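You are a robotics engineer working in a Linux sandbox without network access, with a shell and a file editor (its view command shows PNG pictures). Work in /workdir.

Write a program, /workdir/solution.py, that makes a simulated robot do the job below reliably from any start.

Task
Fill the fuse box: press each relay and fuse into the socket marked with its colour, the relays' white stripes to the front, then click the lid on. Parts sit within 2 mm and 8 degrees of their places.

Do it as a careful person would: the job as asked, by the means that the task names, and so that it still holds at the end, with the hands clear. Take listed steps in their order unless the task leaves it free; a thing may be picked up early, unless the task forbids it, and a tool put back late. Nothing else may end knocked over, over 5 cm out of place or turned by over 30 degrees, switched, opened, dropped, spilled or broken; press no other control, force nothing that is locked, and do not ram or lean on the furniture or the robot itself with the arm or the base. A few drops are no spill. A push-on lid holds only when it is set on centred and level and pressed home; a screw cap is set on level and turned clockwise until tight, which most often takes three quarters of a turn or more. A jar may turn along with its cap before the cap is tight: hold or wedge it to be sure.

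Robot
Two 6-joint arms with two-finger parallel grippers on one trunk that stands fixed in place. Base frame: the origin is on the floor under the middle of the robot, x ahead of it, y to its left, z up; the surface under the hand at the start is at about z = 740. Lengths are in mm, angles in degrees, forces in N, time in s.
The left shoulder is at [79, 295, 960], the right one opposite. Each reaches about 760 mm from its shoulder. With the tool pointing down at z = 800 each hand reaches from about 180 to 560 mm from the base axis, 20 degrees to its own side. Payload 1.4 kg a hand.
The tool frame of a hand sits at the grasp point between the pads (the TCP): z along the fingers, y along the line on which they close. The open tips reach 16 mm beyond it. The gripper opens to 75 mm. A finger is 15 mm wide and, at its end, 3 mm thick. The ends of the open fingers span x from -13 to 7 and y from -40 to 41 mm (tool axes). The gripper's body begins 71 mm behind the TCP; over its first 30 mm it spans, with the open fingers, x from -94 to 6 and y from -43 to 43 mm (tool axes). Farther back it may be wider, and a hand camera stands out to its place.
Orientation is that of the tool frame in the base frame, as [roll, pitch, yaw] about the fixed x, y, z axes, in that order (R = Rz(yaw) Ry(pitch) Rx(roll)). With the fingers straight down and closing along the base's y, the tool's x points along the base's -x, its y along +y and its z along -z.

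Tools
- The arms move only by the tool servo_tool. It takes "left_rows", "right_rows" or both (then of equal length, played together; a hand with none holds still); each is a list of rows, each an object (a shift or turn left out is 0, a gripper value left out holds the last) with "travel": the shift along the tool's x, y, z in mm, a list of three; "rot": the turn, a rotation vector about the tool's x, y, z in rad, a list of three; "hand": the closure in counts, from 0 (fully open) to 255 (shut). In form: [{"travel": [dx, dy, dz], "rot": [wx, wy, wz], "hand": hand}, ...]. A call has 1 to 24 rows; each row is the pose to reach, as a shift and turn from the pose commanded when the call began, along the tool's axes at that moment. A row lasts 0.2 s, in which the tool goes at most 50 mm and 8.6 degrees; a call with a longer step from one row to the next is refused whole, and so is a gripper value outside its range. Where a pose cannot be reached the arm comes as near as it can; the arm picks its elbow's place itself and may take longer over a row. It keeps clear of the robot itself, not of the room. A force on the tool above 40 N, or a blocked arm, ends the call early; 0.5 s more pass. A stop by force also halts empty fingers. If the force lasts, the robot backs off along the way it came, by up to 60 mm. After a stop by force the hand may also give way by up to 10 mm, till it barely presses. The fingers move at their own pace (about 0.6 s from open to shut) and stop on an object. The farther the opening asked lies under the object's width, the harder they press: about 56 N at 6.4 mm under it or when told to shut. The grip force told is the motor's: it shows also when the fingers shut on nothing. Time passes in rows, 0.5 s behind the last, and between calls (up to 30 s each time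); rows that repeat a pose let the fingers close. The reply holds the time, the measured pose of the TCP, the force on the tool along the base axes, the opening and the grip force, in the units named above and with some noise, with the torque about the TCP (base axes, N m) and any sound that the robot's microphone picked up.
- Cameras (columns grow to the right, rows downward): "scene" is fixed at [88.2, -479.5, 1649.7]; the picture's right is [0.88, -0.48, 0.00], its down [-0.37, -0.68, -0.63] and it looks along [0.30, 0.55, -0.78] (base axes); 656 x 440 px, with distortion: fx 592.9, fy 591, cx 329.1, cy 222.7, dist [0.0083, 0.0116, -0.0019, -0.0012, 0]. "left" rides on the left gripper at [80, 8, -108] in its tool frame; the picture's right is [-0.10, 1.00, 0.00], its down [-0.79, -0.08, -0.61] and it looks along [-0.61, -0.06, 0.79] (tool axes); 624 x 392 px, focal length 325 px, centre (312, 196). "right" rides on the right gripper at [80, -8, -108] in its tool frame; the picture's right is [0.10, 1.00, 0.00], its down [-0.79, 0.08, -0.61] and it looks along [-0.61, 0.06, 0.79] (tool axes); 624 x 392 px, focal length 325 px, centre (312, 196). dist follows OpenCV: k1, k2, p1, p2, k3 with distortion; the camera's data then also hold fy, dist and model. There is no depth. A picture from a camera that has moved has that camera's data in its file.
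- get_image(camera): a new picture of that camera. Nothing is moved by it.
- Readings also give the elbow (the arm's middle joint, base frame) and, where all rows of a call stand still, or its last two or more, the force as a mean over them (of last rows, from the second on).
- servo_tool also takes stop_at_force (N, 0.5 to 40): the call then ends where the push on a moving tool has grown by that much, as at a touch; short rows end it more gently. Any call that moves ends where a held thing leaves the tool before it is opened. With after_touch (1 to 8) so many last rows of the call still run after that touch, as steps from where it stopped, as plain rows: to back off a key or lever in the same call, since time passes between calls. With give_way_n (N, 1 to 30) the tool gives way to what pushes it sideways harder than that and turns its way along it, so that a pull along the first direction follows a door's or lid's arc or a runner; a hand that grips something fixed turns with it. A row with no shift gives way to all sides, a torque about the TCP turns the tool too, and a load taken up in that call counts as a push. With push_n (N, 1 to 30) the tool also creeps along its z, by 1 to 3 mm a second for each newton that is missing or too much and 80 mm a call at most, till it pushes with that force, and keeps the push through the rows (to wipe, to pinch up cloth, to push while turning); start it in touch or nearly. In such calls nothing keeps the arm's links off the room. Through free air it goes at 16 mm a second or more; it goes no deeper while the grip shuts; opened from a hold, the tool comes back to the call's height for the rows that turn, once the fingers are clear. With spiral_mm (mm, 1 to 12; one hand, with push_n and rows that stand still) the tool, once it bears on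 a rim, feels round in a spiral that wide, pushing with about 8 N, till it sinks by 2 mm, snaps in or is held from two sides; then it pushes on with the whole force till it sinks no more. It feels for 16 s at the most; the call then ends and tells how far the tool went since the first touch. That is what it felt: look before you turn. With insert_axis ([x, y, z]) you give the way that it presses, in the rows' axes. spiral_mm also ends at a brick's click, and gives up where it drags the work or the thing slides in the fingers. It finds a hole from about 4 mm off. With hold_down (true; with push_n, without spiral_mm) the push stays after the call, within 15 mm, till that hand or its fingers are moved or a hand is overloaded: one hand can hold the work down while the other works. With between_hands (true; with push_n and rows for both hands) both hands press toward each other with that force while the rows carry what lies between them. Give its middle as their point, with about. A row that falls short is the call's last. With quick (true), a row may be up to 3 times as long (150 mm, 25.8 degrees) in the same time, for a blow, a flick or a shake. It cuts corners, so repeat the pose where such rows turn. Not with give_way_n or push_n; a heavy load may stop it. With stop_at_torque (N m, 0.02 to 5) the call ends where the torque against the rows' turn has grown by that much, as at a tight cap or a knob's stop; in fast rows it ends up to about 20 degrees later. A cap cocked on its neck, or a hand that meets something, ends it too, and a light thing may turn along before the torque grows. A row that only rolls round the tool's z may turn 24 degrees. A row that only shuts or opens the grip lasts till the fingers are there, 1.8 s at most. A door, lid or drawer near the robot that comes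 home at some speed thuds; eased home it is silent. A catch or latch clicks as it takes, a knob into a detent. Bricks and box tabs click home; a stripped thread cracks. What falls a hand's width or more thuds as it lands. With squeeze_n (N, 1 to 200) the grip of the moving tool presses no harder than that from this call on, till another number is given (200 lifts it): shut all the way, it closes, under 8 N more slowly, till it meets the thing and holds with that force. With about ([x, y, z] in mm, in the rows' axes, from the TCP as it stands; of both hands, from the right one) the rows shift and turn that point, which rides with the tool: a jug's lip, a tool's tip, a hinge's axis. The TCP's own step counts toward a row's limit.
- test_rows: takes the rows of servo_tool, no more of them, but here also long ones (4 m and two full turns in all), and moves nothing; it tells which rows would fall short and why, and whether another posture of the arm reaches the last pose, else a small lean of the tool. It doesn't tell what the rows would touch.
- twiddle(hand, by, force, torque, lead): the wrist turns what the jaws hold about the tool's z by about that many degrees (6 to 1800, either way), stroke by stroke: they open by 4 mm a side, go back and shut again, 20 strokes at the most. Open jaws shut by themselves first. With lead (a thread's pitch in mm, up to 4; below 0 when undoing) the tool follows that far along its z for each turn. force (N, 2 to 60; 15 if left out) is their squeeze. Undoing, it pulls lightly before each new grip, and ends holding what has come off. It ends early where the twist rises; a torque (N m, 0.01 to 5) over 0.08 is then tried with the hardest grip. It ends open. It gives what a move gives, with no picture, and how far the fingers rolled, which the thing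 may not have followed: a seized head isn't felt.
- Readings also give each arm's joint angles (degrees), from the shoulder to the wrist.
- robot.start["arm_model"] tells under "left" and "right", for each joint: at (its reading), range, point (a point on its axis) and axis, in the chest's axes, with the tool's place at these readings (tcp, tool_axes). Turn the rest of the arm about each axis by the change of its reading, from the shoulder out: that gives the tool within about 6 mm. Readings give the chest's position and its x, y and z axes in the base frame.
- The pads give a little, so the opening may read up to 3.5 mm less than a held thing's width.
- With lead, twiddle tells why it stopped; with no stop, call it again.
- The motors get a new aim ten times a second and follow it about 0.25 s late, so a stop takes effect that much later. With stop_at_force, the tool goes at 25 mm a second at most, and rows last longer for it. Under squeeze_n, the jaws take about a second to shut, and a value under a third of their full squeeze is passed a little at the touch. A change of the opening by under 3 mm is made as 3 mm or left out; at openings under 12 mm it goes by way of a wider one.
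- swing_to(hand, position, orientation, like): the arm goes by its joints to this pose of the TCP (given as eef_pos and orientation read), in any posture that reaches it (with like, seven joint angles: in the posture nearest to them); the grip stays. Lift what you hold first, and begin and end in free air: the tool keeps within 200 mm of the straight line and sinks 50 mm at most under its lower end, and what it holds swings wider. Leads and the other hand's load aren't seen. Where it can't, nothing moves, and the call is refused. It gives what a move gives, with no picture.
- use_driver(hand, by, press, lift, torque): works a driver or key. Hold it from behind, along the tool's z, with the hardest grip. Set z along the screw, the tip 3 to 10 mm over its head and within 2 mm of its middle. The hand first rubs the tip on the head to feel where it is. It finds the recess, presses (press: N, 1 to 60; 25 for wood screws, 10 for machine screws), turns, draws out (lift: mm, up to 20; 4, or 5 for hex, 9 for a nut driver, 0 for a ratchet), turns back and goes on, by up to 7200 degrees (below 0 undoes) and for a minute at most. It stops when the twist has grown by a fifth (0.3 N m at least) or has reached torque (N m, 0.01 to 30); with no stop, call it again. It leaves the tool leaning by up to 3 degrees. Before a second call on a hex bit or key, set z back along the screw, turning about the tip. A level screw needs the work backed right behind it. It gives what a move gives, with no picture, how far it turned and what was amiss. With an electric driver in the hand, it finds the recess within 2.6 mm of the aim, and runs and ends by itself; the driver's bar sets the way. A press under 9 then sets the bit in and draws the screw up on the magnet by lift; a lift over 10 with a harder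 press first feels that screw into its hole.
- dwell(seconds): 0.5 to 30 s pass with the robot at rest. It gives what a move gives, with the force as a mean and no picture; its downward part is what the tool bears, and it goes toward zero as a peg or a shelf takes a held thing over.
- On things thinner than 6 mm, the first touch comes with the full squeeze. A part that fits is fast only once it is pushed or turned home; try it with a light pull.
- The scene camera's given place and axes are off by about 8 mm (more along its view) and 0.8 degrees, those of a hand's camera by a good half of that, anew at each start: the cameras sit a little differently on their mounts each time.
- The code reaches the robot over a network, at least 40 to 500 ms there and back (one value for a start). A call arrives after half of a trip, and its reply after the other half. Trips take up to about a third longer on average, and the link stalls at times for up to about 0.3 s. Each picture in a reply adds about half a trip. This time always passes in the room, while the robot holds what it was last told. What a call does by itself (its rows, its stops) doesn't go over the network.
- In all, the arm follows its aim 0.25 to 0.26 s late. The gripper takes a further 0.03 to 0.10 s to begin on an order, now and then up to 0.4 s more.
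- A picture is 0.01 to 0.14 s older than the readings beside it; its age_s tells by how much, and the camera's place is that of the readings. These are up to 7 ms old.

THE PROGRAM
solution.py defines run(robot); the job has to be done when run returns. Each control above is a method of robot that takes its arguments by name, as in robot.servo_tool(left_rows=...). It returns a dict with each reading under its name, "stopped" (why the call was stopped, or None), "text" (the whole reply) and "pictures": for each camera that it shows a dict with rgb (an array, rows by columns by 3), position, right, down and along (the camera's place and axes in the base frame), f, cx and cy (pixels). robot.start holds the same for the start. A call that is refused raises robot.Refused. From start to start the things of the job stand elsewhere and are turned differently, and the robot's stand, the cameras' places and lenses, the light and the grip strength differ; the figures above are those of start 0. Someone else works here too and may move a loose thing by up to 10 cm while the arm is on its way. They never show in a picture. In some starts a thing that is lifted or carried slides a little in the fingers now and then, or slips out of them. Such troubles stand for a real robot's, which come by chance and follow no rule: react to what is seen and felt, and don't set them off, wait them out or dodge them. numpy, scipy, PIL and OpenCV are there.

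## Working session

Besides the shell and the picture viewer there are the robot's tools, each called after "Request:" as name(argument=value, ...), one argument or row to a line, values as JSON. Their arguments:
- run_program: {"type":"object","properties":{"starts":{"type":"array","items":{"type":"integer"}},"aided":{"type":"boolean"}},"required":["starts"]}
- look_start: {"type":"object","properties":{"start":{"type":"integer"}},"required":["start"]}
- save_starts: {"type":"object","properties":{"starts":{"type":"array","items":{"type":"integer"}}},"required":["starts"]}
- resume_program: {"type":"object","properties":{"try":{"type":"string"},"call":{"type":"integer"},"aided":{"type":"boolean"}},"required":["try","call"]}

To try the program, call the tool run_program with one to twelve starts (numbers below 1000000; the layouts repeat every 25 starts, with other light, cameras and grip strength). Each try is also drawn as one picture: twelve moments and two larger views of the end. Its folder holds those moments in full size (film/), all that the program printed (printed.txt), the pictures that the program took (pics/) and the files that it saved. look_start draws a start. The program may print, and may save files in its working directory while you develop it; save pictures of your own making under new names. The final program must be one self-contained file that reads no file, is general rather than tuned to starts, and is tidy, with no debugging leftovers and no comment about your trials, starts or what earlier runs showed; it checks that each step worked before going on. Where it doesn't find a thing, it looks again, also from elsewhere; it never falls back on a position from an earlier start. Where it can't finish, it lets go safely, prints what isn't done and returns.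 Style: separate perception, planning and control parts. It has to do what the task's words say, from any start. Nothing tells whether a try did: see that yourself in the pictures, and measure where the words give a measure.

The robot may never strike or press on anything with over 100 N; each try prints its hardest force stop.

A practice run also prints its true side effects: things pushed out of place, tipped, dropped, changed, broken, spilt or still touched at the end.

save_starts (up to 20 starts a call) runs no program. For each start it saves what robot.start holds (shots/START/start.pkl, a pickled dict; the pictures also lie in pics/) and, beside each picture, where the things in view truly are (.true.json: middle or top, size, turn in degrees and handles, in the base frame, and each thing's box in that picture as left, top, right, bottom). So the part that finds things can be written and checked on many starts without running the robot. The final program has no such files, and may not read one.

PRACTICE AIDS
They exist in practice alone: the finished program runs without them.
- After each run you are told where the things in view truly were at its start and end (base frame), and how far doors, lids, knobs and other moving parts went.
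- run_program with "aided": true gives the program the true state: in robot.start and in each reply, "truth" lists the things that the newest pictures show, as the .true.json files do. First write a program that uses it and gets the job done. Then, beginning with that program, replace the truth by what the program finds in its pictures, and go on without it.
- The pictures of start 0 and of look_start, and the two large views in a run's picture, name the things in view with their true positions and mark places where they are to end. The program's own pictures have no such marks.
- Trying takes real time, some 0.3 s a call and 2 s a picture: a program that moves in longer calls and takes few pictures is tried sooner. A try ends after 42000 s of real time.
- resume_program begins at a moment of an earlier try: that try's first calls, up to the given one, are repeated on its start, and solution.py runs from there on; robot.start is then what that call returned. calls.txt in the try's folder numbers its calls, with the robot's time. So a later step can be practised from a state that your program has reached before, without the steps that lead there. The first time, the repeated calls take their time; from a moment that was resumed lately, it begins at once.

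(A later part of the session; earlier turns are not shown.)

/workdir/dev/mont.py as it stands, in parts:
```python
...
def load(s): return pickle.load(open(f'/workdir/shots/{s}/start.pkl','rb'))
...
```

View /workdir/view/scenes0.png

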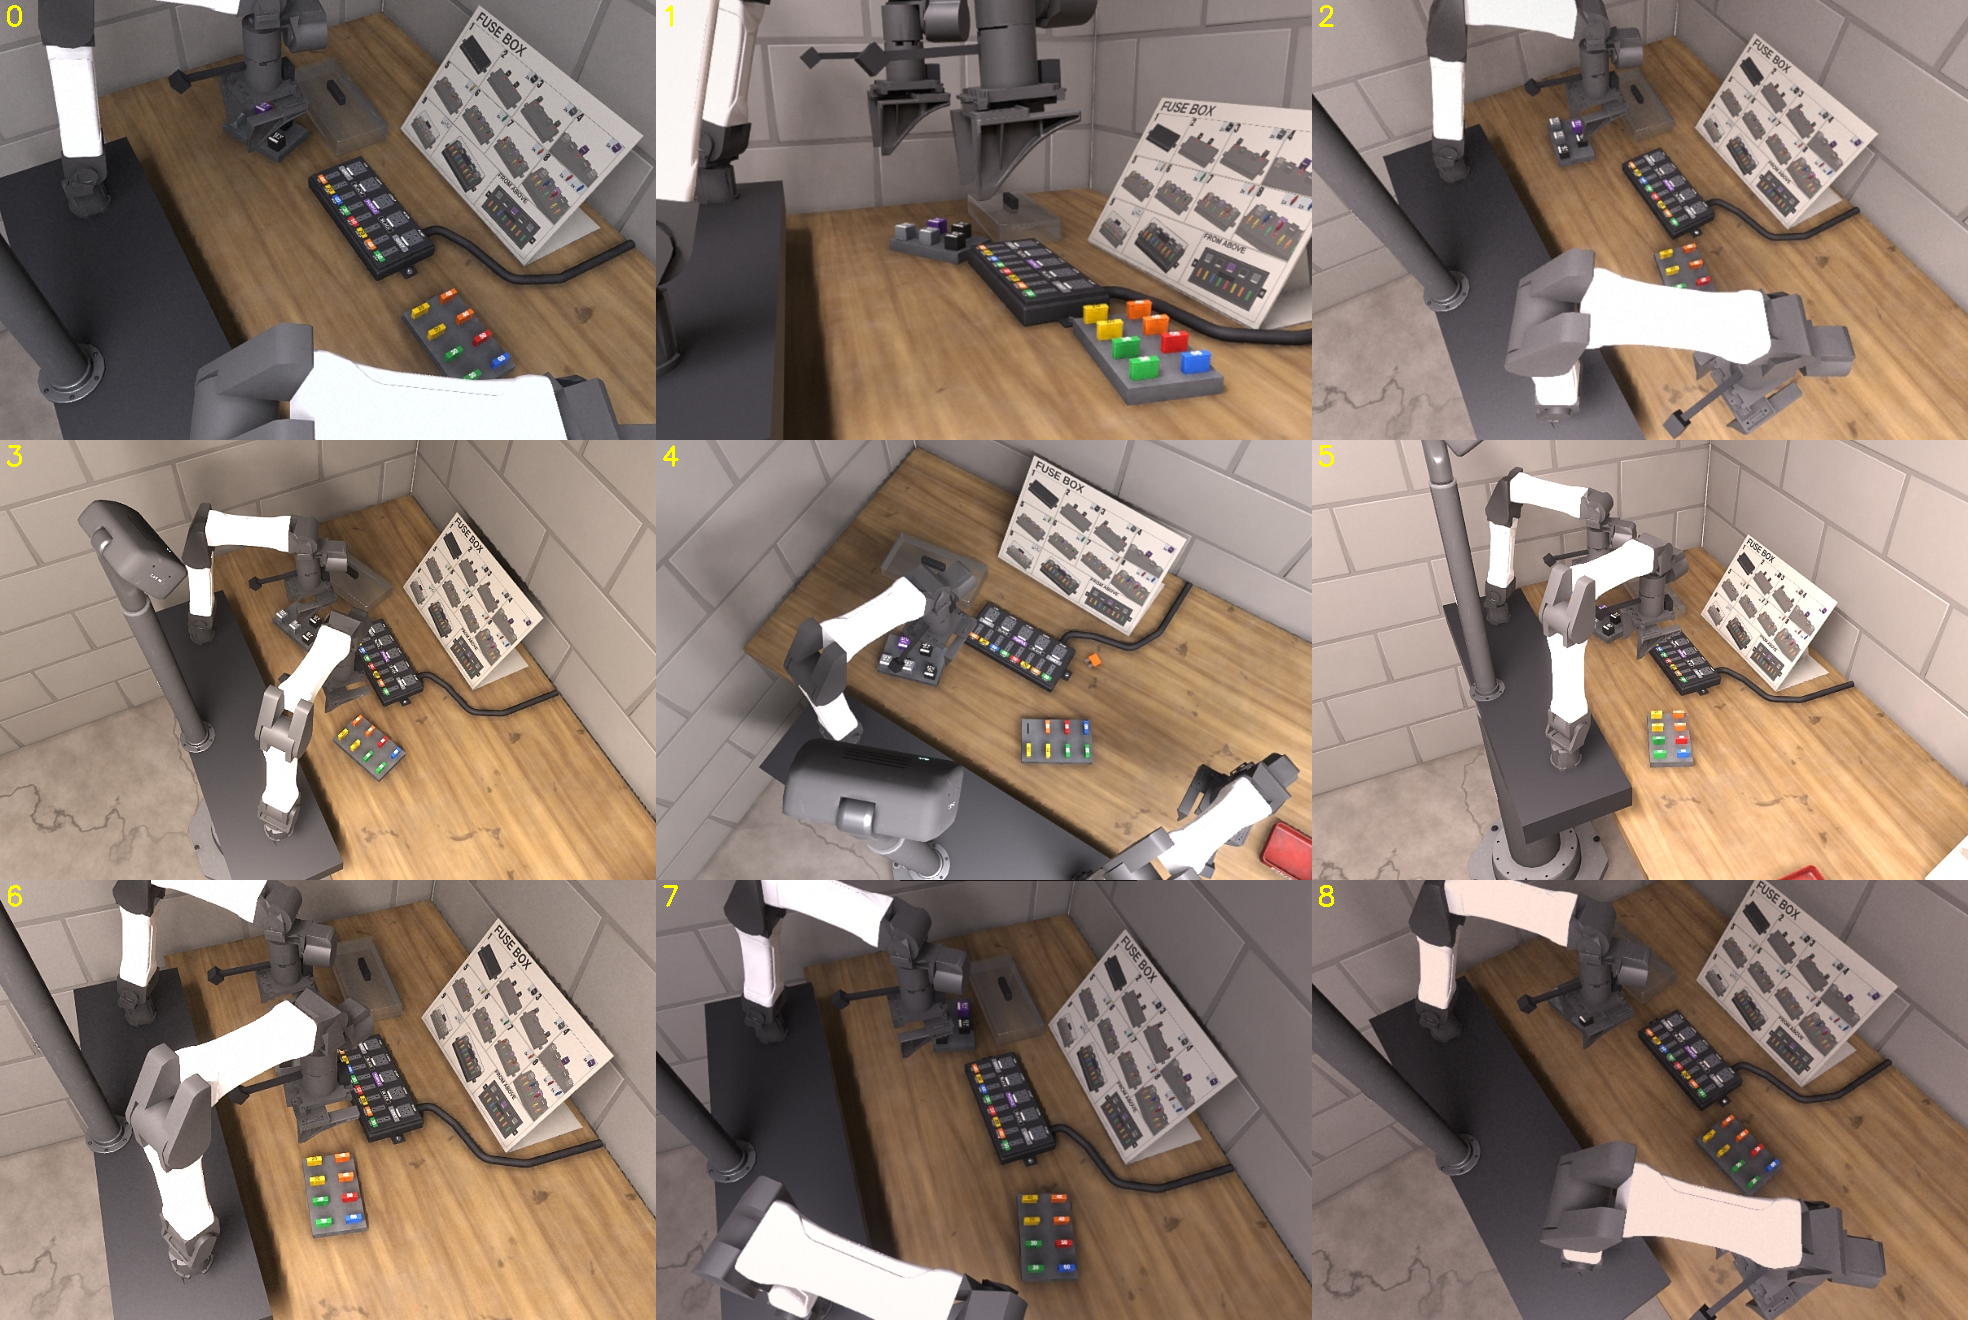

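View /workdir/view/scenes1.png

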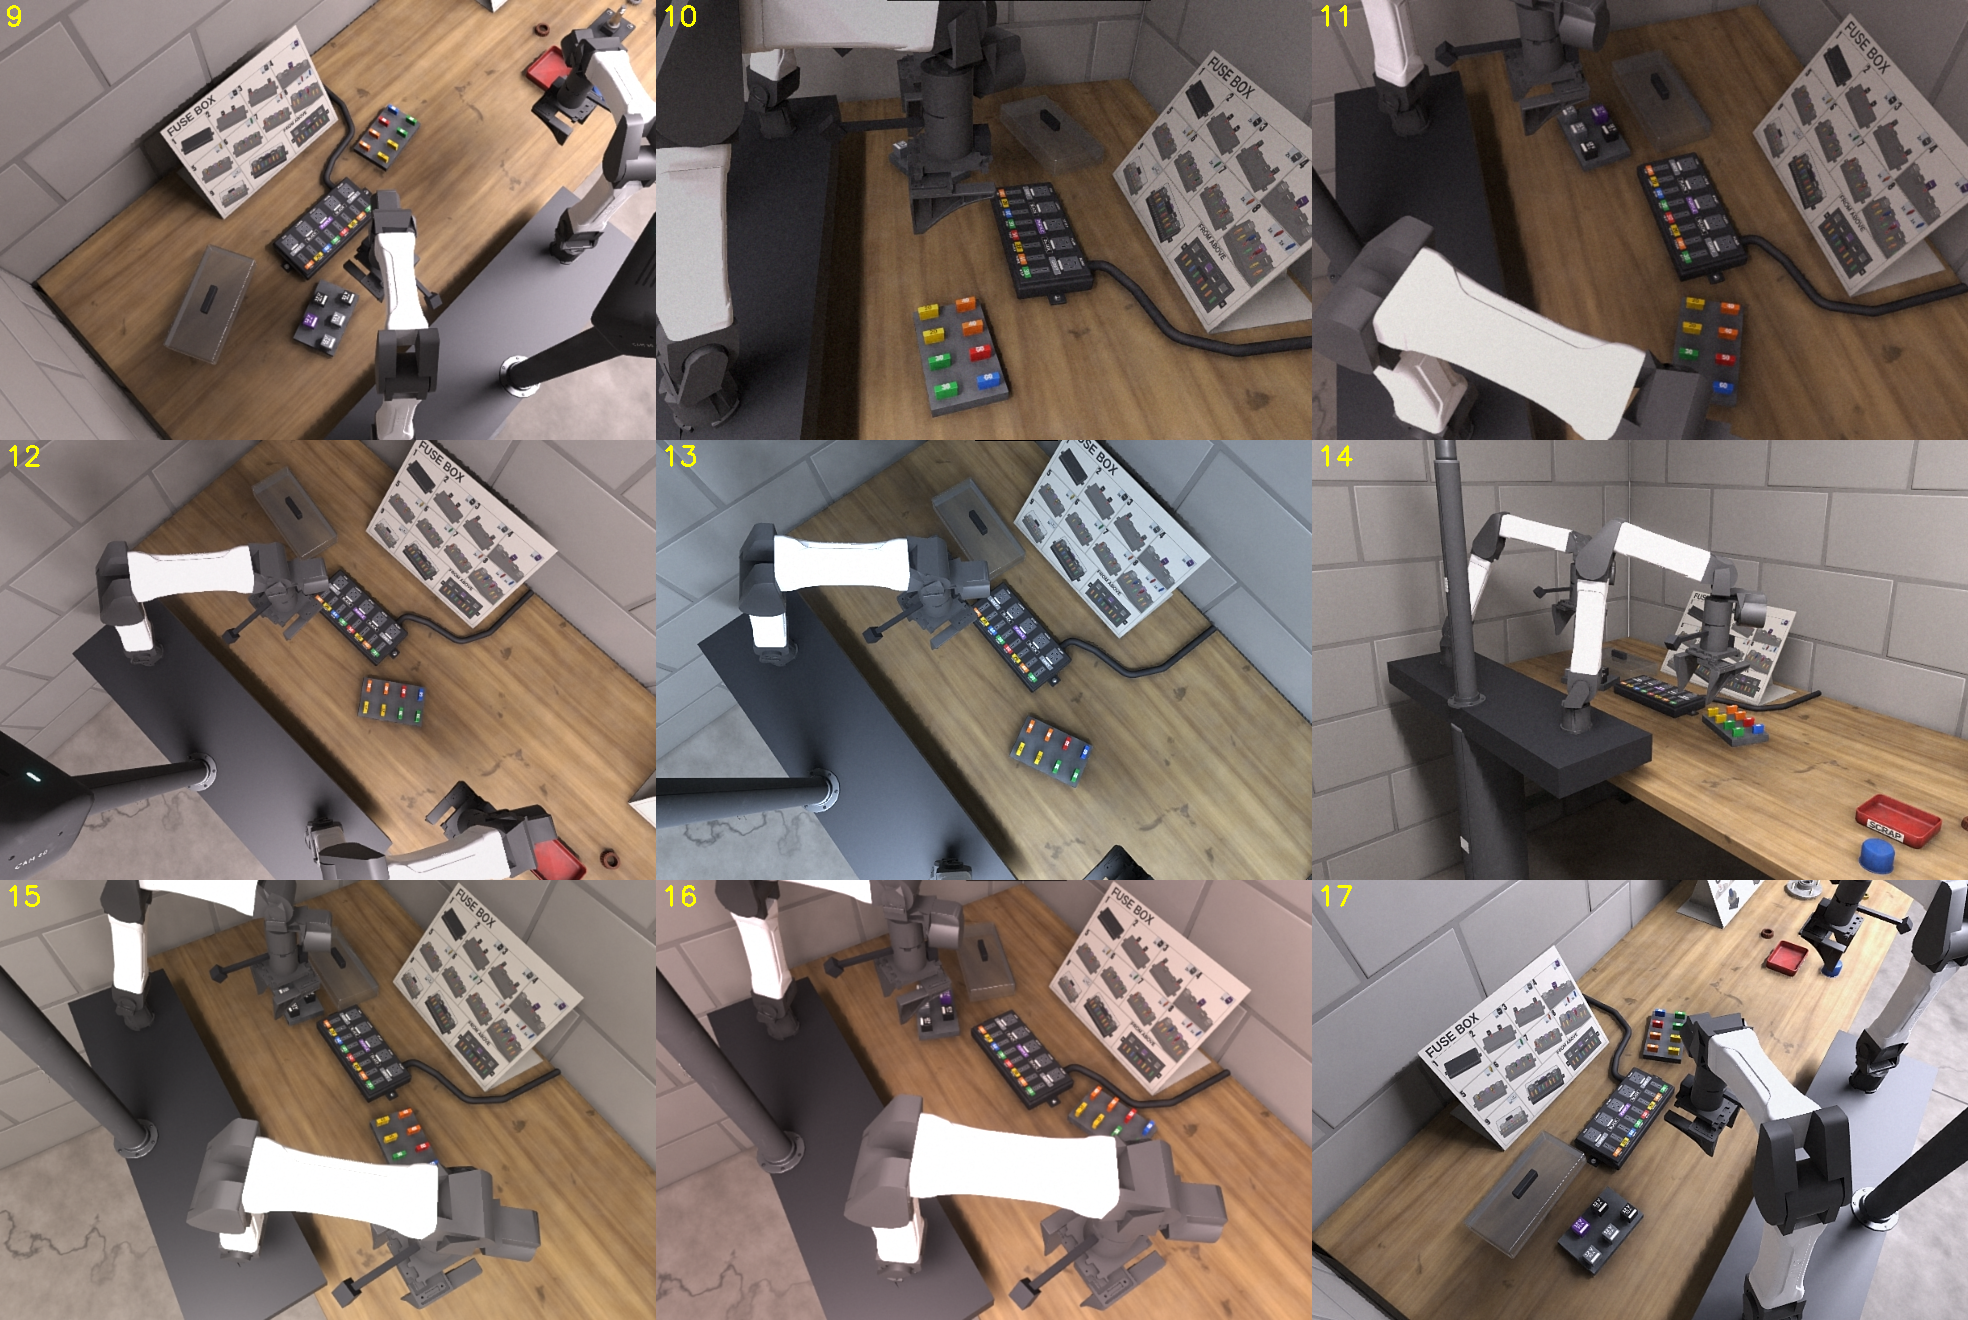

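View /workdir/view/scenes2.png

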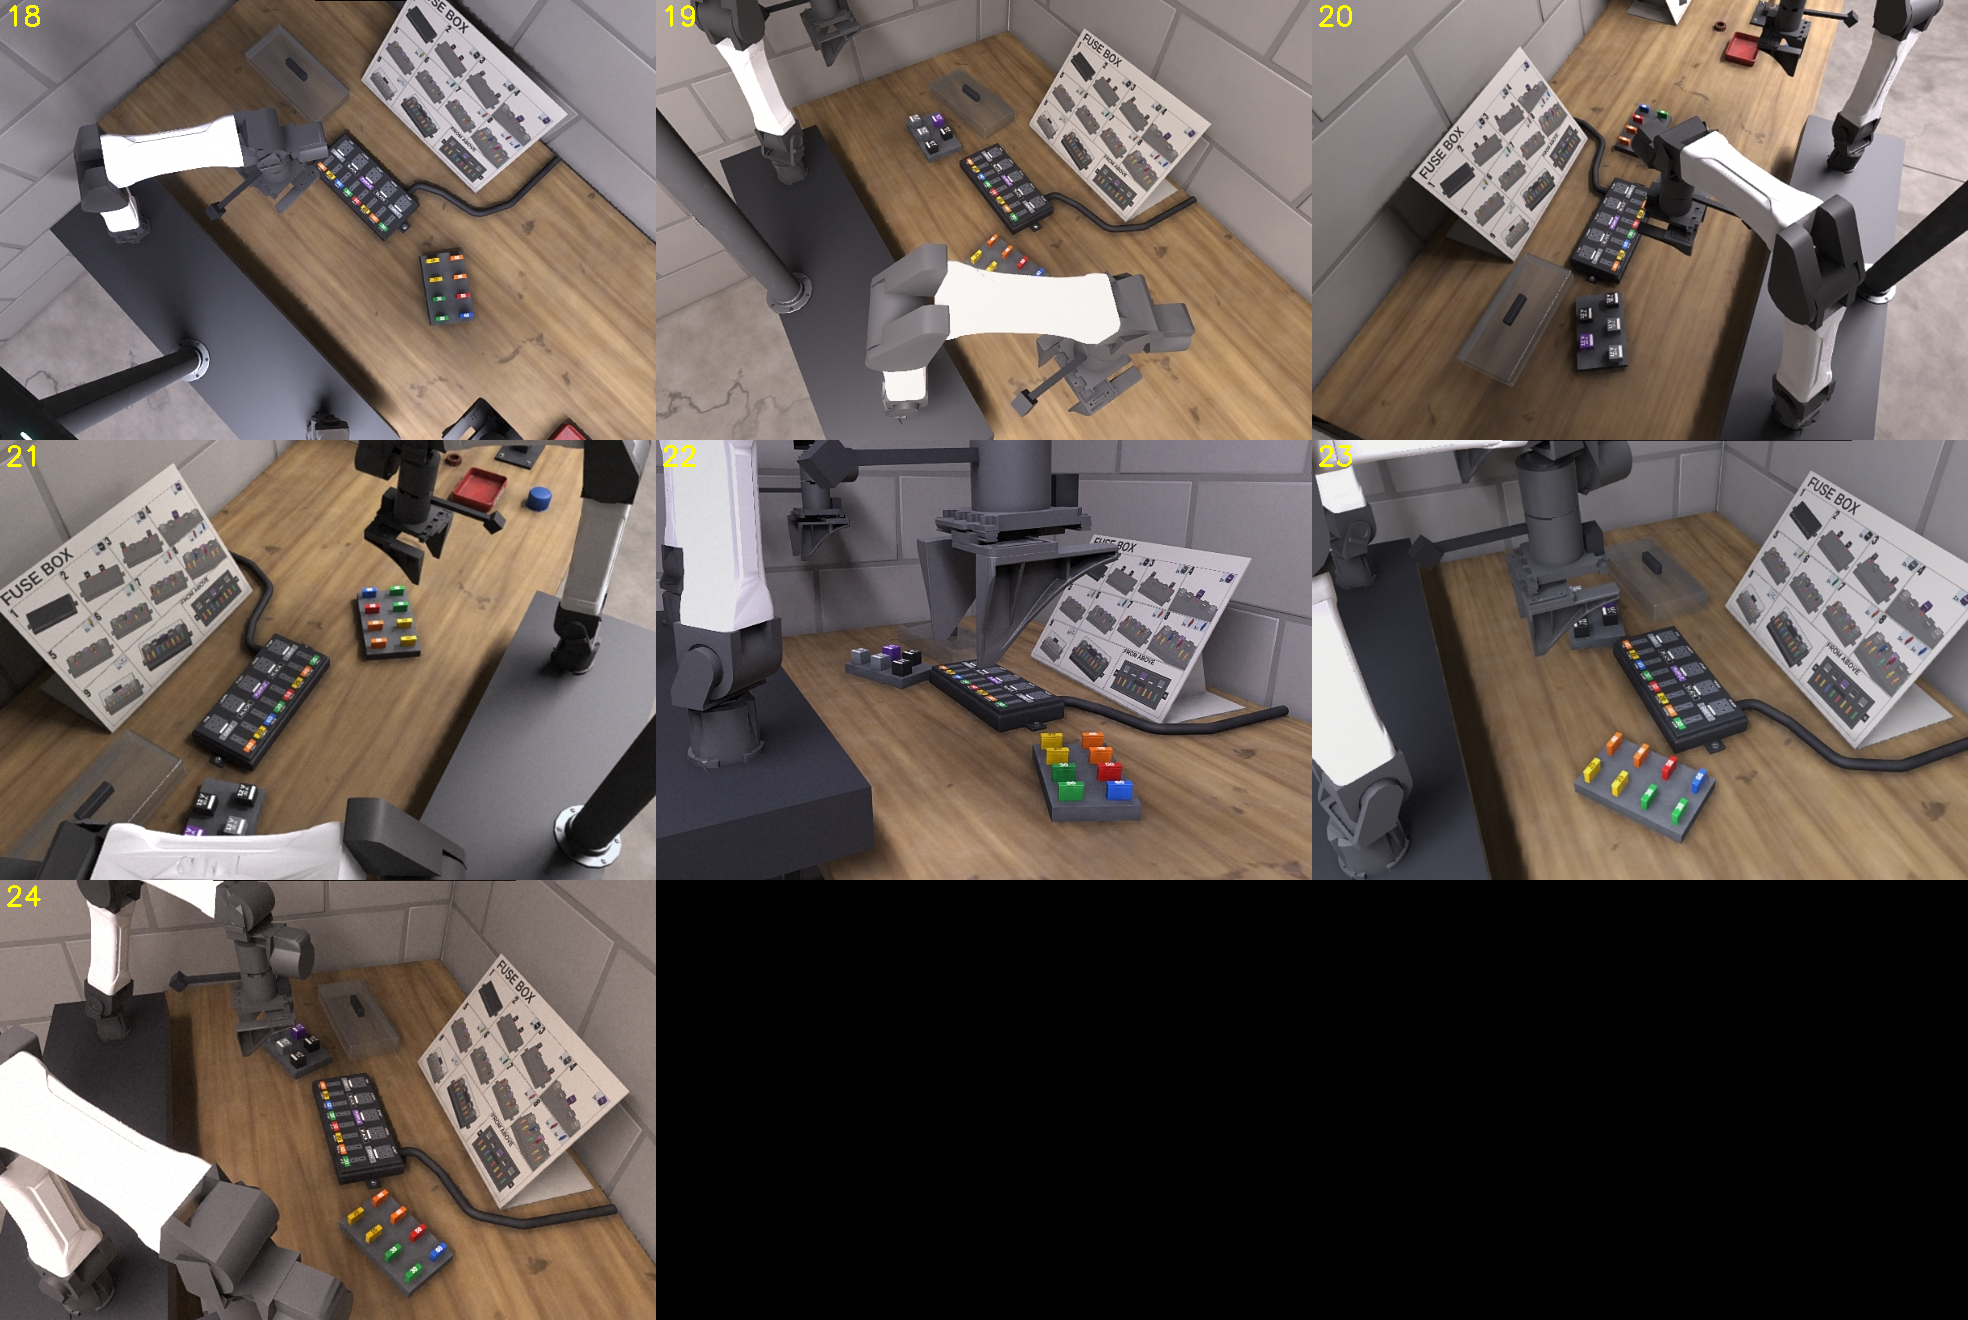

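```bash
cd /workdir; python3 - <<'E'
import json,pickle
for s in [4,20,16,1]:
    d=json.load(open(f'/workdir/shots/{s}/pics/000_scene.true.json'))
    print(s)
    for t in d['things']: print('  ',t)
E
```

```text
4
   {'name': 'grey relay', 'centre': [316.0, 321.0, 767.0], 'size': [28.0, 28.0, 38.0], 'yaw': -73.0, 'tilt': 0, 'foot_top_z': [748.0, 786.0], 'box': [245, 219, 260, 235]}
   {'name': 'black relay', 'centre': [334.0, 265.0, 767.0], 'size': [28.0, 28.0, 38.0], 'yaw': -73.0, 'tilt': 0, 'foot_top_z': [748.0, 786.0], 'box': [267, 224, 282, 241]}
   {'name': 'purple relay', 'centre': [363.0, 366.0, 767.0], 'size': [28.0, 28.0, 38.0], 'yaw': -73.0, 'tilt': 0, 'foot_top_z': [748.0, 786.0], 'box': [241, 196, 254, 211]}
   {'name': 'black relay', 'centre': [380.0, 310.0, 767.0], 'size': [28.0, 28.0, 38.0], 'yaw': -73.0, 'tilt': 0, 'foot_top_z': [748.0, 786.0], 'box': [263, 203, 277, 217]}
   {'name': 'grey relay', 'centre': [299.0, 376.0, 767.0], 'size': [28.0, 28.0, 38.0], 'yaw': -73.0, 'tilt': 0, 'foot_top_z': [748.0, 786.0], 'box': [223, 214, 237, 229]}
   {'name': 'orange fuse', 'centre': [589.0, -62.0, 744.0], 'size': [9.0, 30.0, 34.0], 'yaw': -55.0, 'tilt': 90, 'foot_top_z': [740.0, 749.0], 'box': [429, 213, 445, 228]}
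   {'name': 'yellow fuse', 'centre': [292.0, -44.0, 765.0], 'size': [9.0, 30.0, 34.0], 'yaw': -59.0, 'tilt': 0, 'foot_top_z': [747.0, 782.0], 'box': [371, 303, 375, 317]}
   {'name': 'blue fuse', 'centre': [413.0, -132.0, 765.0], 'size': [9.0, 30.0, 34.0], 'yaw': -59.0, 'tilt': 0, 'foot_top_z': [747.0, 782.0], 'box': [427, 281, 432, 295]}
   {'name': 'green fuse', 'centre': [340.0, -123.0, 765.0], 'size': [9.0, 30.0, 34.0], 'yaw': -59.0, 'tilt': 0, 'foot_top_z': [747.0, 782.0], 'box': [409, 304, 414, 318]}
   {'name': 'red fuse', 'centre': [389.0, -93.0, 765.0], 'size': [9.0, 30.0, 34.0], 'yaw': -59.0, 'tilt': 0, 'foot_top_z': [747.0, 782.0], 'box': [408, 280, 413, 295]}
   {'name': 'yellow fuse', 'centre': [316.0, -84.0, 765.0], 'size': [9.0, 30.0, 34.0], 'yaw': -59.0, 'tilt': 0, 'foot_top_z': [747.0, 782.0], 'box': [389, 304, 394, 317]}
   {'name': 'orange fuse', 'centre': [366.0, -54.0, 765.0], 'size': [9.0, 30.0, 34.0], 'yaw': -59.0, 'tilt': 0, 'foot_top_z': [747.0, 782.0], 'box': [389, 280, 393, 294]}
   {'name': 'green fuse', 'centre': [364.0, -162.0, 765.0], 'size': [9.0, 30.0, 34.0], 'yaw': -59.0, 'tilt': 0, 'foot_top_z': [747.0, 782.0], 'box': [428, 304, 433, 318]}
   {'name': 'fuse box lid', 'centre': [590.0, 429.0, 773.0], 'size': [266.0, 126.0, 66.0], 'yaw': -82.0, 'tilt': 0, 'foot_top_z': [740.0, 806.0], 'box': [224, 92, 332, 170]}
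   {'name': 'relay holder', 'centre': [344.0, 329.0, 750.0], 'size': [160.0, 104.0, 20.0], 'yaw': -73.0, 'tilt': 0, 'foot_top_z': [740.0, 760.0], 'box': [221, 194, 292, 247]}
   {'name': 'scrap tray', 'centre': [405.0, -670.0, 754.0], 'size': [130.0, 100.0, 28.0], 'yaw': -90.0, 'tilt': 0, 'foot_top_z': [740.0, 768.0], 'box': [602, 382, 662, 447]}
20
   {'name': 'grey relay', 'centre': [423.0, 257.0, 767.0], 'size': [28.0, 28.0, 38.0], 'yaw': -62.0, 'tilt': 0, 'foot_top_z': [748.0, 786.0], 'box': [294, 317, 309, 334]}
   {'name': 'black relay', 'centre': [450.0, 205.0, 767.0], 'size': [28.0, 28.0, 38.0], 'yaw': -62.0, 'tilt': 0, 'foot_top_z': [748.0, 786.0], 'box': [293, 292, 307, 309]}
   {'name': 'purple relay', 'centre': [461.0, 309.0, 767.0], 'size': [28.0, 28.0, 38.0], 'yaw': -62.0, 'tilt': 0, 'foot_top_z': [748.0, 786.0], 'box': [268, 333, 282, 351]}
   {'name': 'black relay', 'centre': [487.0, 258.0, 767.0], 'size': [28.0, 28.0, 38.0], 'yaw': -62.0, 'tilt': 0, 'foot_top_z': [748.0, 786.0], 'box': [267, 307, 282, 324]}
   {'name': 'grey relay', 'centre': [396.0, 308.0, 767.0], 'size': [28.0, 28.0, 38.0], 'yaw': -62.0, 'tilt': 0, 'foot_top_z': [748.0, 786.0], 'box': [296, 345, 311, 362]}
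   {'name': 'orange fuse', 'centre': [607.0, -234.0, 765.0], 'size': [9.0, 30.0, 34.0], 'yaw': -92.0, 'tilt': 0, 'foot_top_z': [747.0, 782.0], 'box': [307, 136, 318, 146]}
   {'name': 'yellow fuse', 'centre': [483.0, -224.0, 744.0], 'size': [9.0, 30.0, 34.0], 'yaw': 29.0, 'tilt': 90, 'foot_top_z': [740.0, 749.0]}
   {'name': 'blue fuse', 'centre': [603.0, -372.0, 765.0], 'size': [9.0, 30.0, 34.0], 'yaw': -92.0, 'tilt': 0, 'foot_top_z': [747.0, 782.0], 'box': [327, 104, 337, 113]}
   {'name': 'green fuse', 'centre': [546.0, -325.0, 765.0], 'size': [9.0, 30.0, 34.0], 'yaw': -92.0, 'tilt': 0, 'foot_top_z': [747.0, 782.0]}
   {'name': 'red fuse', 'centre': [604.0, -326.0, 765.0], 'size': [9.0, 30.0, 34.0], 'yaw': -92.0, 'tilt': 0, 'foot_top_z': [747.0, 782.0], 'box': [320, 114, 331, 124]}
   {'name': 'yellow fuse', 'centre': [548.0, -279.0, 765.0], 'size': [9.0, 30.0, 34.0], 'yaw': -92.0, 'tilt': 0, 'foot_top_z': [747.0, 782.0]}
   {'name': 'orange fuse', 'centre': [606.0, -280.0, 765.0], 'size': [9.0, 30.0, 34.0], 'yaw': -92.0, 'tilt': 0, 'foot_top_z': [747.0, 782.0], 'box': [314, 125, 325, 135]}
   {'name': 'green fuse', 'centre': [545.0, -370.0, 765.0], 'size': [9.0, 30.0, 34.0], 'yaw': -92.0, 'tilt': 0, 'foot_top_z': [747.0, 782.0], 'box': [345, 109, 356, 120]}
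   {'name': 'fuse box lid', 'centre': [627.0, 308.0, 773.0], 'size': [266.0, 126.0, 66.0], 'yaw': -91.0, 'tilt': 0, 'foot_top_z': [740.0, 806.0], 'box': [144, 252, 261, 387]}
   {'name': 'relay holder', 'centre': [448.0, 270.0, 750.0], 'size': [160.0, 104.0, 20.0], 'yaw': -62.0, 'tilt': 0, 'foot_top_z': [740.0, 760.0], 'box': [264, 292, 316, 372]}
   {'name': 'scrap tray', 'centre': [405.0, -770.0, 754.0], 'size': [130.0, 100.0, 28.0], 'yaw': -90.0, 'tilt': 0, 'foot_top_z': [740.0, 768.0], 'box': [412, 31, 448, 67]}
16
   {'name': 'grey relay', 'centre': [388.0, 271.0, 767.0], 'size': [28.0, 28.0, 38.0], 'yaw': -112.0, 'tilt': 0, 'foot_top_z': [748.0, 786.0], 'box': [263, 122, 274, 135]}
   {'name': 'black relay', 'centre': [366.0, 217.0, 767.0], 'size': [28.0, 28.0, 38.0], 'yaw': -112.0, 'tilt': 0, 'foot_top_z': [748.0, 786.0], 'box': [264, 137, 277, 152]}
   {'name': 'purple relay', 'centre': [452.0, 276.0, 767.0], 'size': [28.0, 28.0, 38.0], 'yaw': -112.0, 'tilt': 0, 'foot_top_z': [748.0, 786.0], 'box': [284, 111, 295, 125]}
   {'name': 'black relay', 'centre': [431.0, 222.0, 767.0], 'size': [28.0, 28.0, 38.0], 'yaw': -112.0, 'tilt': 0, 'foot_top_z': [748.0, 786.0], 'box': [286, 125, 298, 141]}
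   {'name': 'grey relay', 'centre': [410.0, 325.0, 767.0], 'size': [28.0, 28.0, 38.0], 'yaw': -112.0, 'tilt': 0, 'foot_top_z': [748.0, 786.0], 'box': [260, 104, 266, 109]}
   {'name': 'orange fuse', 'centre': [602.0, -167.0, 765.0], 'size': [9.0, 30.0, 34.0], 'yaw': -72.0, 'tilt': 0, 'foot_top_z': [747.0, 782.0], 'box': [434, 206, 446, 221]}
   {'name': 'yellow fuse', 'centre': [546.0, -185.0, 765.0], 'size': [9.0, 30.0, 34.0], 'yaw': -72.0, 'tilt': 0, 'foot_top_z': [747.0, 782.0], 'box': [419, 222, 431, 237]}
   {'name': 'blue fuse', 'centre': [643.0, -299.0, 765.0], 'size': [9.0, 30.0, 34.0], 'yaw': -72.0, 'tilt': 0, 'foot_top_z': [747.0, 782.0], 'box': [486, 240, 499, 256]}
   {'name': 'green fuse', 'centre': [574.0, -273.0, 765.0], 'size': [9.0, 30.0, 34.0], 'yaw': -72.0, 'tilt': 0, 'foot_top_z': [747.0, 782.0], 'box': [455, 246, 466, 256]}
   {'name': 'red fuse', 'centre': [629.0, -255.0, 765.0], 'size': [9.0, 30.0, 34.0], 'yaw': -72.0, 'tilt': 0, 'foot_top_z': [747.0, 782.0], 'box': [468, 229, 480, 243]}
   {'name': 'yellow fuse', 'centre': [560.0, -229.0, 765.0], 'size': [9.0, 30.0, 34.0], 'yaw': -72.0, 'tilt': 0, 'foot_top_z': [747.0, 782.0], 'box': [436, 234, 448, 249]}
   {'name': 'orange fuse', 'centre': [615.0, -211.0, 765.0], 'size': [9.0, 30.0, 34.0], 'yaw': -72.0, 'tilt': 0, 'foot_top_z': [747.0, 782.0], 'box': [451, 217, 463, 232]}
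   {'name': 'green fuse', 'centre': [588.0, -316.0, 765.0], 'size': [9.0, 30.0, 34.0], 'yaw': -72.0, 'tilt': 0, 'foot_top_z': [747.0, 782.0]}
   {'name': 'fuse box lid', 'centre': [617.0, 359.0, 773.0], 'size': [266.0, 126.0, 66.0], 'yaw': 71.0, 'tilt': 0, 'foot_top_z': [740.0, 806.0], 'box': [300, 41, 360, 121]}
   {'name': 'relay holder', 'centre': [415.0, 260.0, 750.0], 'size': [160.0, 104.0, 20.0], 'yaw': -112.0, 'tilt': 0, 'foot_top_z': [740.0, 760.0], 'box': [257, 106, 304, 161]}
   {'name': 'scrap tray', 'centre': [405.0, -770.0, 754.0], 'size': [130.0, 100.0, 28.0], 'yaw': -90.0, 'tilt': 0, 'foot_top_z': [740.0, 768.0]}
1
   {'name': 'grey relay', 'centre': [409.0, 232.0, 767.0], 'size': [28.0, 28.0, 38.0], 'yaw': -52.0, 'tilt': 0, 'foot_top_z': [748.0, 786.0], 'box': [262, 227, 284, 246]}
   {'name': 'black relay', 'centre': [444.0, 186.0, 767.0], 'size': [28.0, 28.0, 38.0], 'yaw': -52.0, 'tilt': 0, 'foot_top_z': [748.0, 786.0], 'box': [288, 232, 310, 251]}
   {'name': 'purple relay', 'centre': [436.0, 291.0, 767.0], 'size': [28.0, 28.0, 38.0], 'yaw': -52.0, 'tilt': 0, 'foot_top_z': [748.0, 786.0], 'box': [271, 218, 291, 235]}
   {'name': 'black relay', 'centre': [472.0, 245.0, 767.0], 'size': [28.0, 28.0, 38.0], 'yaw': -52.0, 'tilt': 0, 'foot_top_z': [748.0, 786.0], 'box': [295, 222, 316, 239]}
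   {'name': 'grey relay', 'centre': [373.0, 278.0, 767.0], 'size': [28.0, 28.0, 38.0], 'yaw': -52.0, 'tilt': 0, 'foot_top_z': [748.0, 786.0], 'box': [239, 223, 260, 241]}
   {'name': 'orange fuse', 'centre': [590.0, -174.0, 765.0], 'size': [9.0, 30.0, 34.0], 'yaw': -97.0, 'tilt': 0, 'foot_top_z': [747.0, 782.0], 'box': [470, 300, 496, 320]}
   {'name': 'yellow fuse', 'centre': [532.0, -167.0, 765.0], 'size': [9.0, 30.0, 34.0], 'yaw': -97.0, 'tilt': 0, 'foot_top_z': [747.0, 782.0], 'box': [427, 304, 453, 324]}
   {'name': 'blue fuse', 'centre': [573.0, -311.0, 765.0], 'size': [9.0, 30.0, 34.0], 'yaw': -97.0, 'tilt': 0, 'foot_top_z': [747.0, 782.0], 'box': [524, 350, 556, 375]}
   {'name': 'green fuse', 'centre': [521.0, -259.0, 765.0], 'size': [9.0, 30.0, 34.0], 'yaw': -97.0, 'tilt': 0, 'foot_top_z': [747.0, 782.0], 'box': [456, 336, 484, 360]}
   {'name': 'red fuse', 'centre': [578.0, -266.0, 765.0], 'size': [9.0, 30.0, 34.0], 'yaw': -97.0, 'tilt': 0, 'foot_top_z': [747.0, 782.0], 'box': [504, 331, 533, 354]}
   {'name': 'yellow fuse', 'centre': [527.0, -213.0, 765.0], 'size': [9.0, 30.0, 34.0], 'yaw': -97.0, 'tilt': 0, 'foot_top_z': [747.0, 782.0], 'box': [440, 319, 467, 341]}
   {'name': 'orange fuse', 'centre': [584.0, -220.0, 765.0], 'size': [9.0, 30.0, 34.0], 'yaw': -97.0, 'tilt': 0, 'foot_top_z': [747.0, 782.0], 'box': [487, 314, 514, 336]}
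   {'name': 'green fuse', 'centre': [515.0, -304.0, 765.0], 'size': [9.0, 30.0, 34.0], 'yaw': -97.0, 'tilt': 0, 'foot_top_z': [747.0, 782.0], 'box': [473, 355, 504, 381]}
   {'name': 'fuse box lid', 'centre': [609.0, 353.0, 773.0], 'size': [266.0, 126.0, 66.0], 'yaw': -93.0, 'tilt': 0, 'foot_top_z': [740.0, 806.0], 'box': [312, 191, 406, 243]}
   {'name': 'relay holder', 'centre': [431.0, 250.0, 750.0], 'size': [160.0, 104.0, 20.0], 'yaw': -52.0, 'tilt': 0, 'foot_top_z': [740.0, 760.0], 'box': [233, 227, 335, 265]}
   {'name': 'fuse holder', 'centre': [553.0, -239.0, 750.0], 'size': [170.0, 106.0, 20.0], 'yaw': -97.0, 'tilt': 0, 'foot_top_z': [740.0, 760.0], 'box': [417, 312, 568, 406]}
```

```bash
cd /workdir; cat > dev/mont2.py <<'E'
import pickle, numpy as np, cv2, sys
def load(s): return pickle.load(open(f'/workdir/shots/{s}/start.pkl','rb'))
for cam in ['left','right']:
  for part,rng in enumerate([range(0,12),range(12,24)]):
    ims=[]
    for s in rng:
        im=load(s)['pictures'][cam]['rgb'][:,:,::-1].copy()
        cv2.putText(im,str(s),(5,25),0,0.9,(0,255,255),2)
        ims.append(im)
    cv2.imwrite(f'/workdir/view/{cam}{part}.png',np.vstack([np.hstack(ims[i*3:i*3+3]) for i in range(4)]))
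im=load(10)['pictures']['left']['rgb'][:,:,::-1]
cv2.imwrite('/workdir/view/a.png',cv2.resize(im,None,fx=3,fy=3,interpolation=cv2.INTER_CUBIC))
im=load(21)['pictures']['scene']['rgb'][:,:,::-1]
cv2.imwrite('/workdir/view/b.png',cv2.resize(im,None,fx=3,fy=3,interpolation=cv2.INTER_CUBIC))
E
python3 dev/mont2.py
```

```text
(no output)
```

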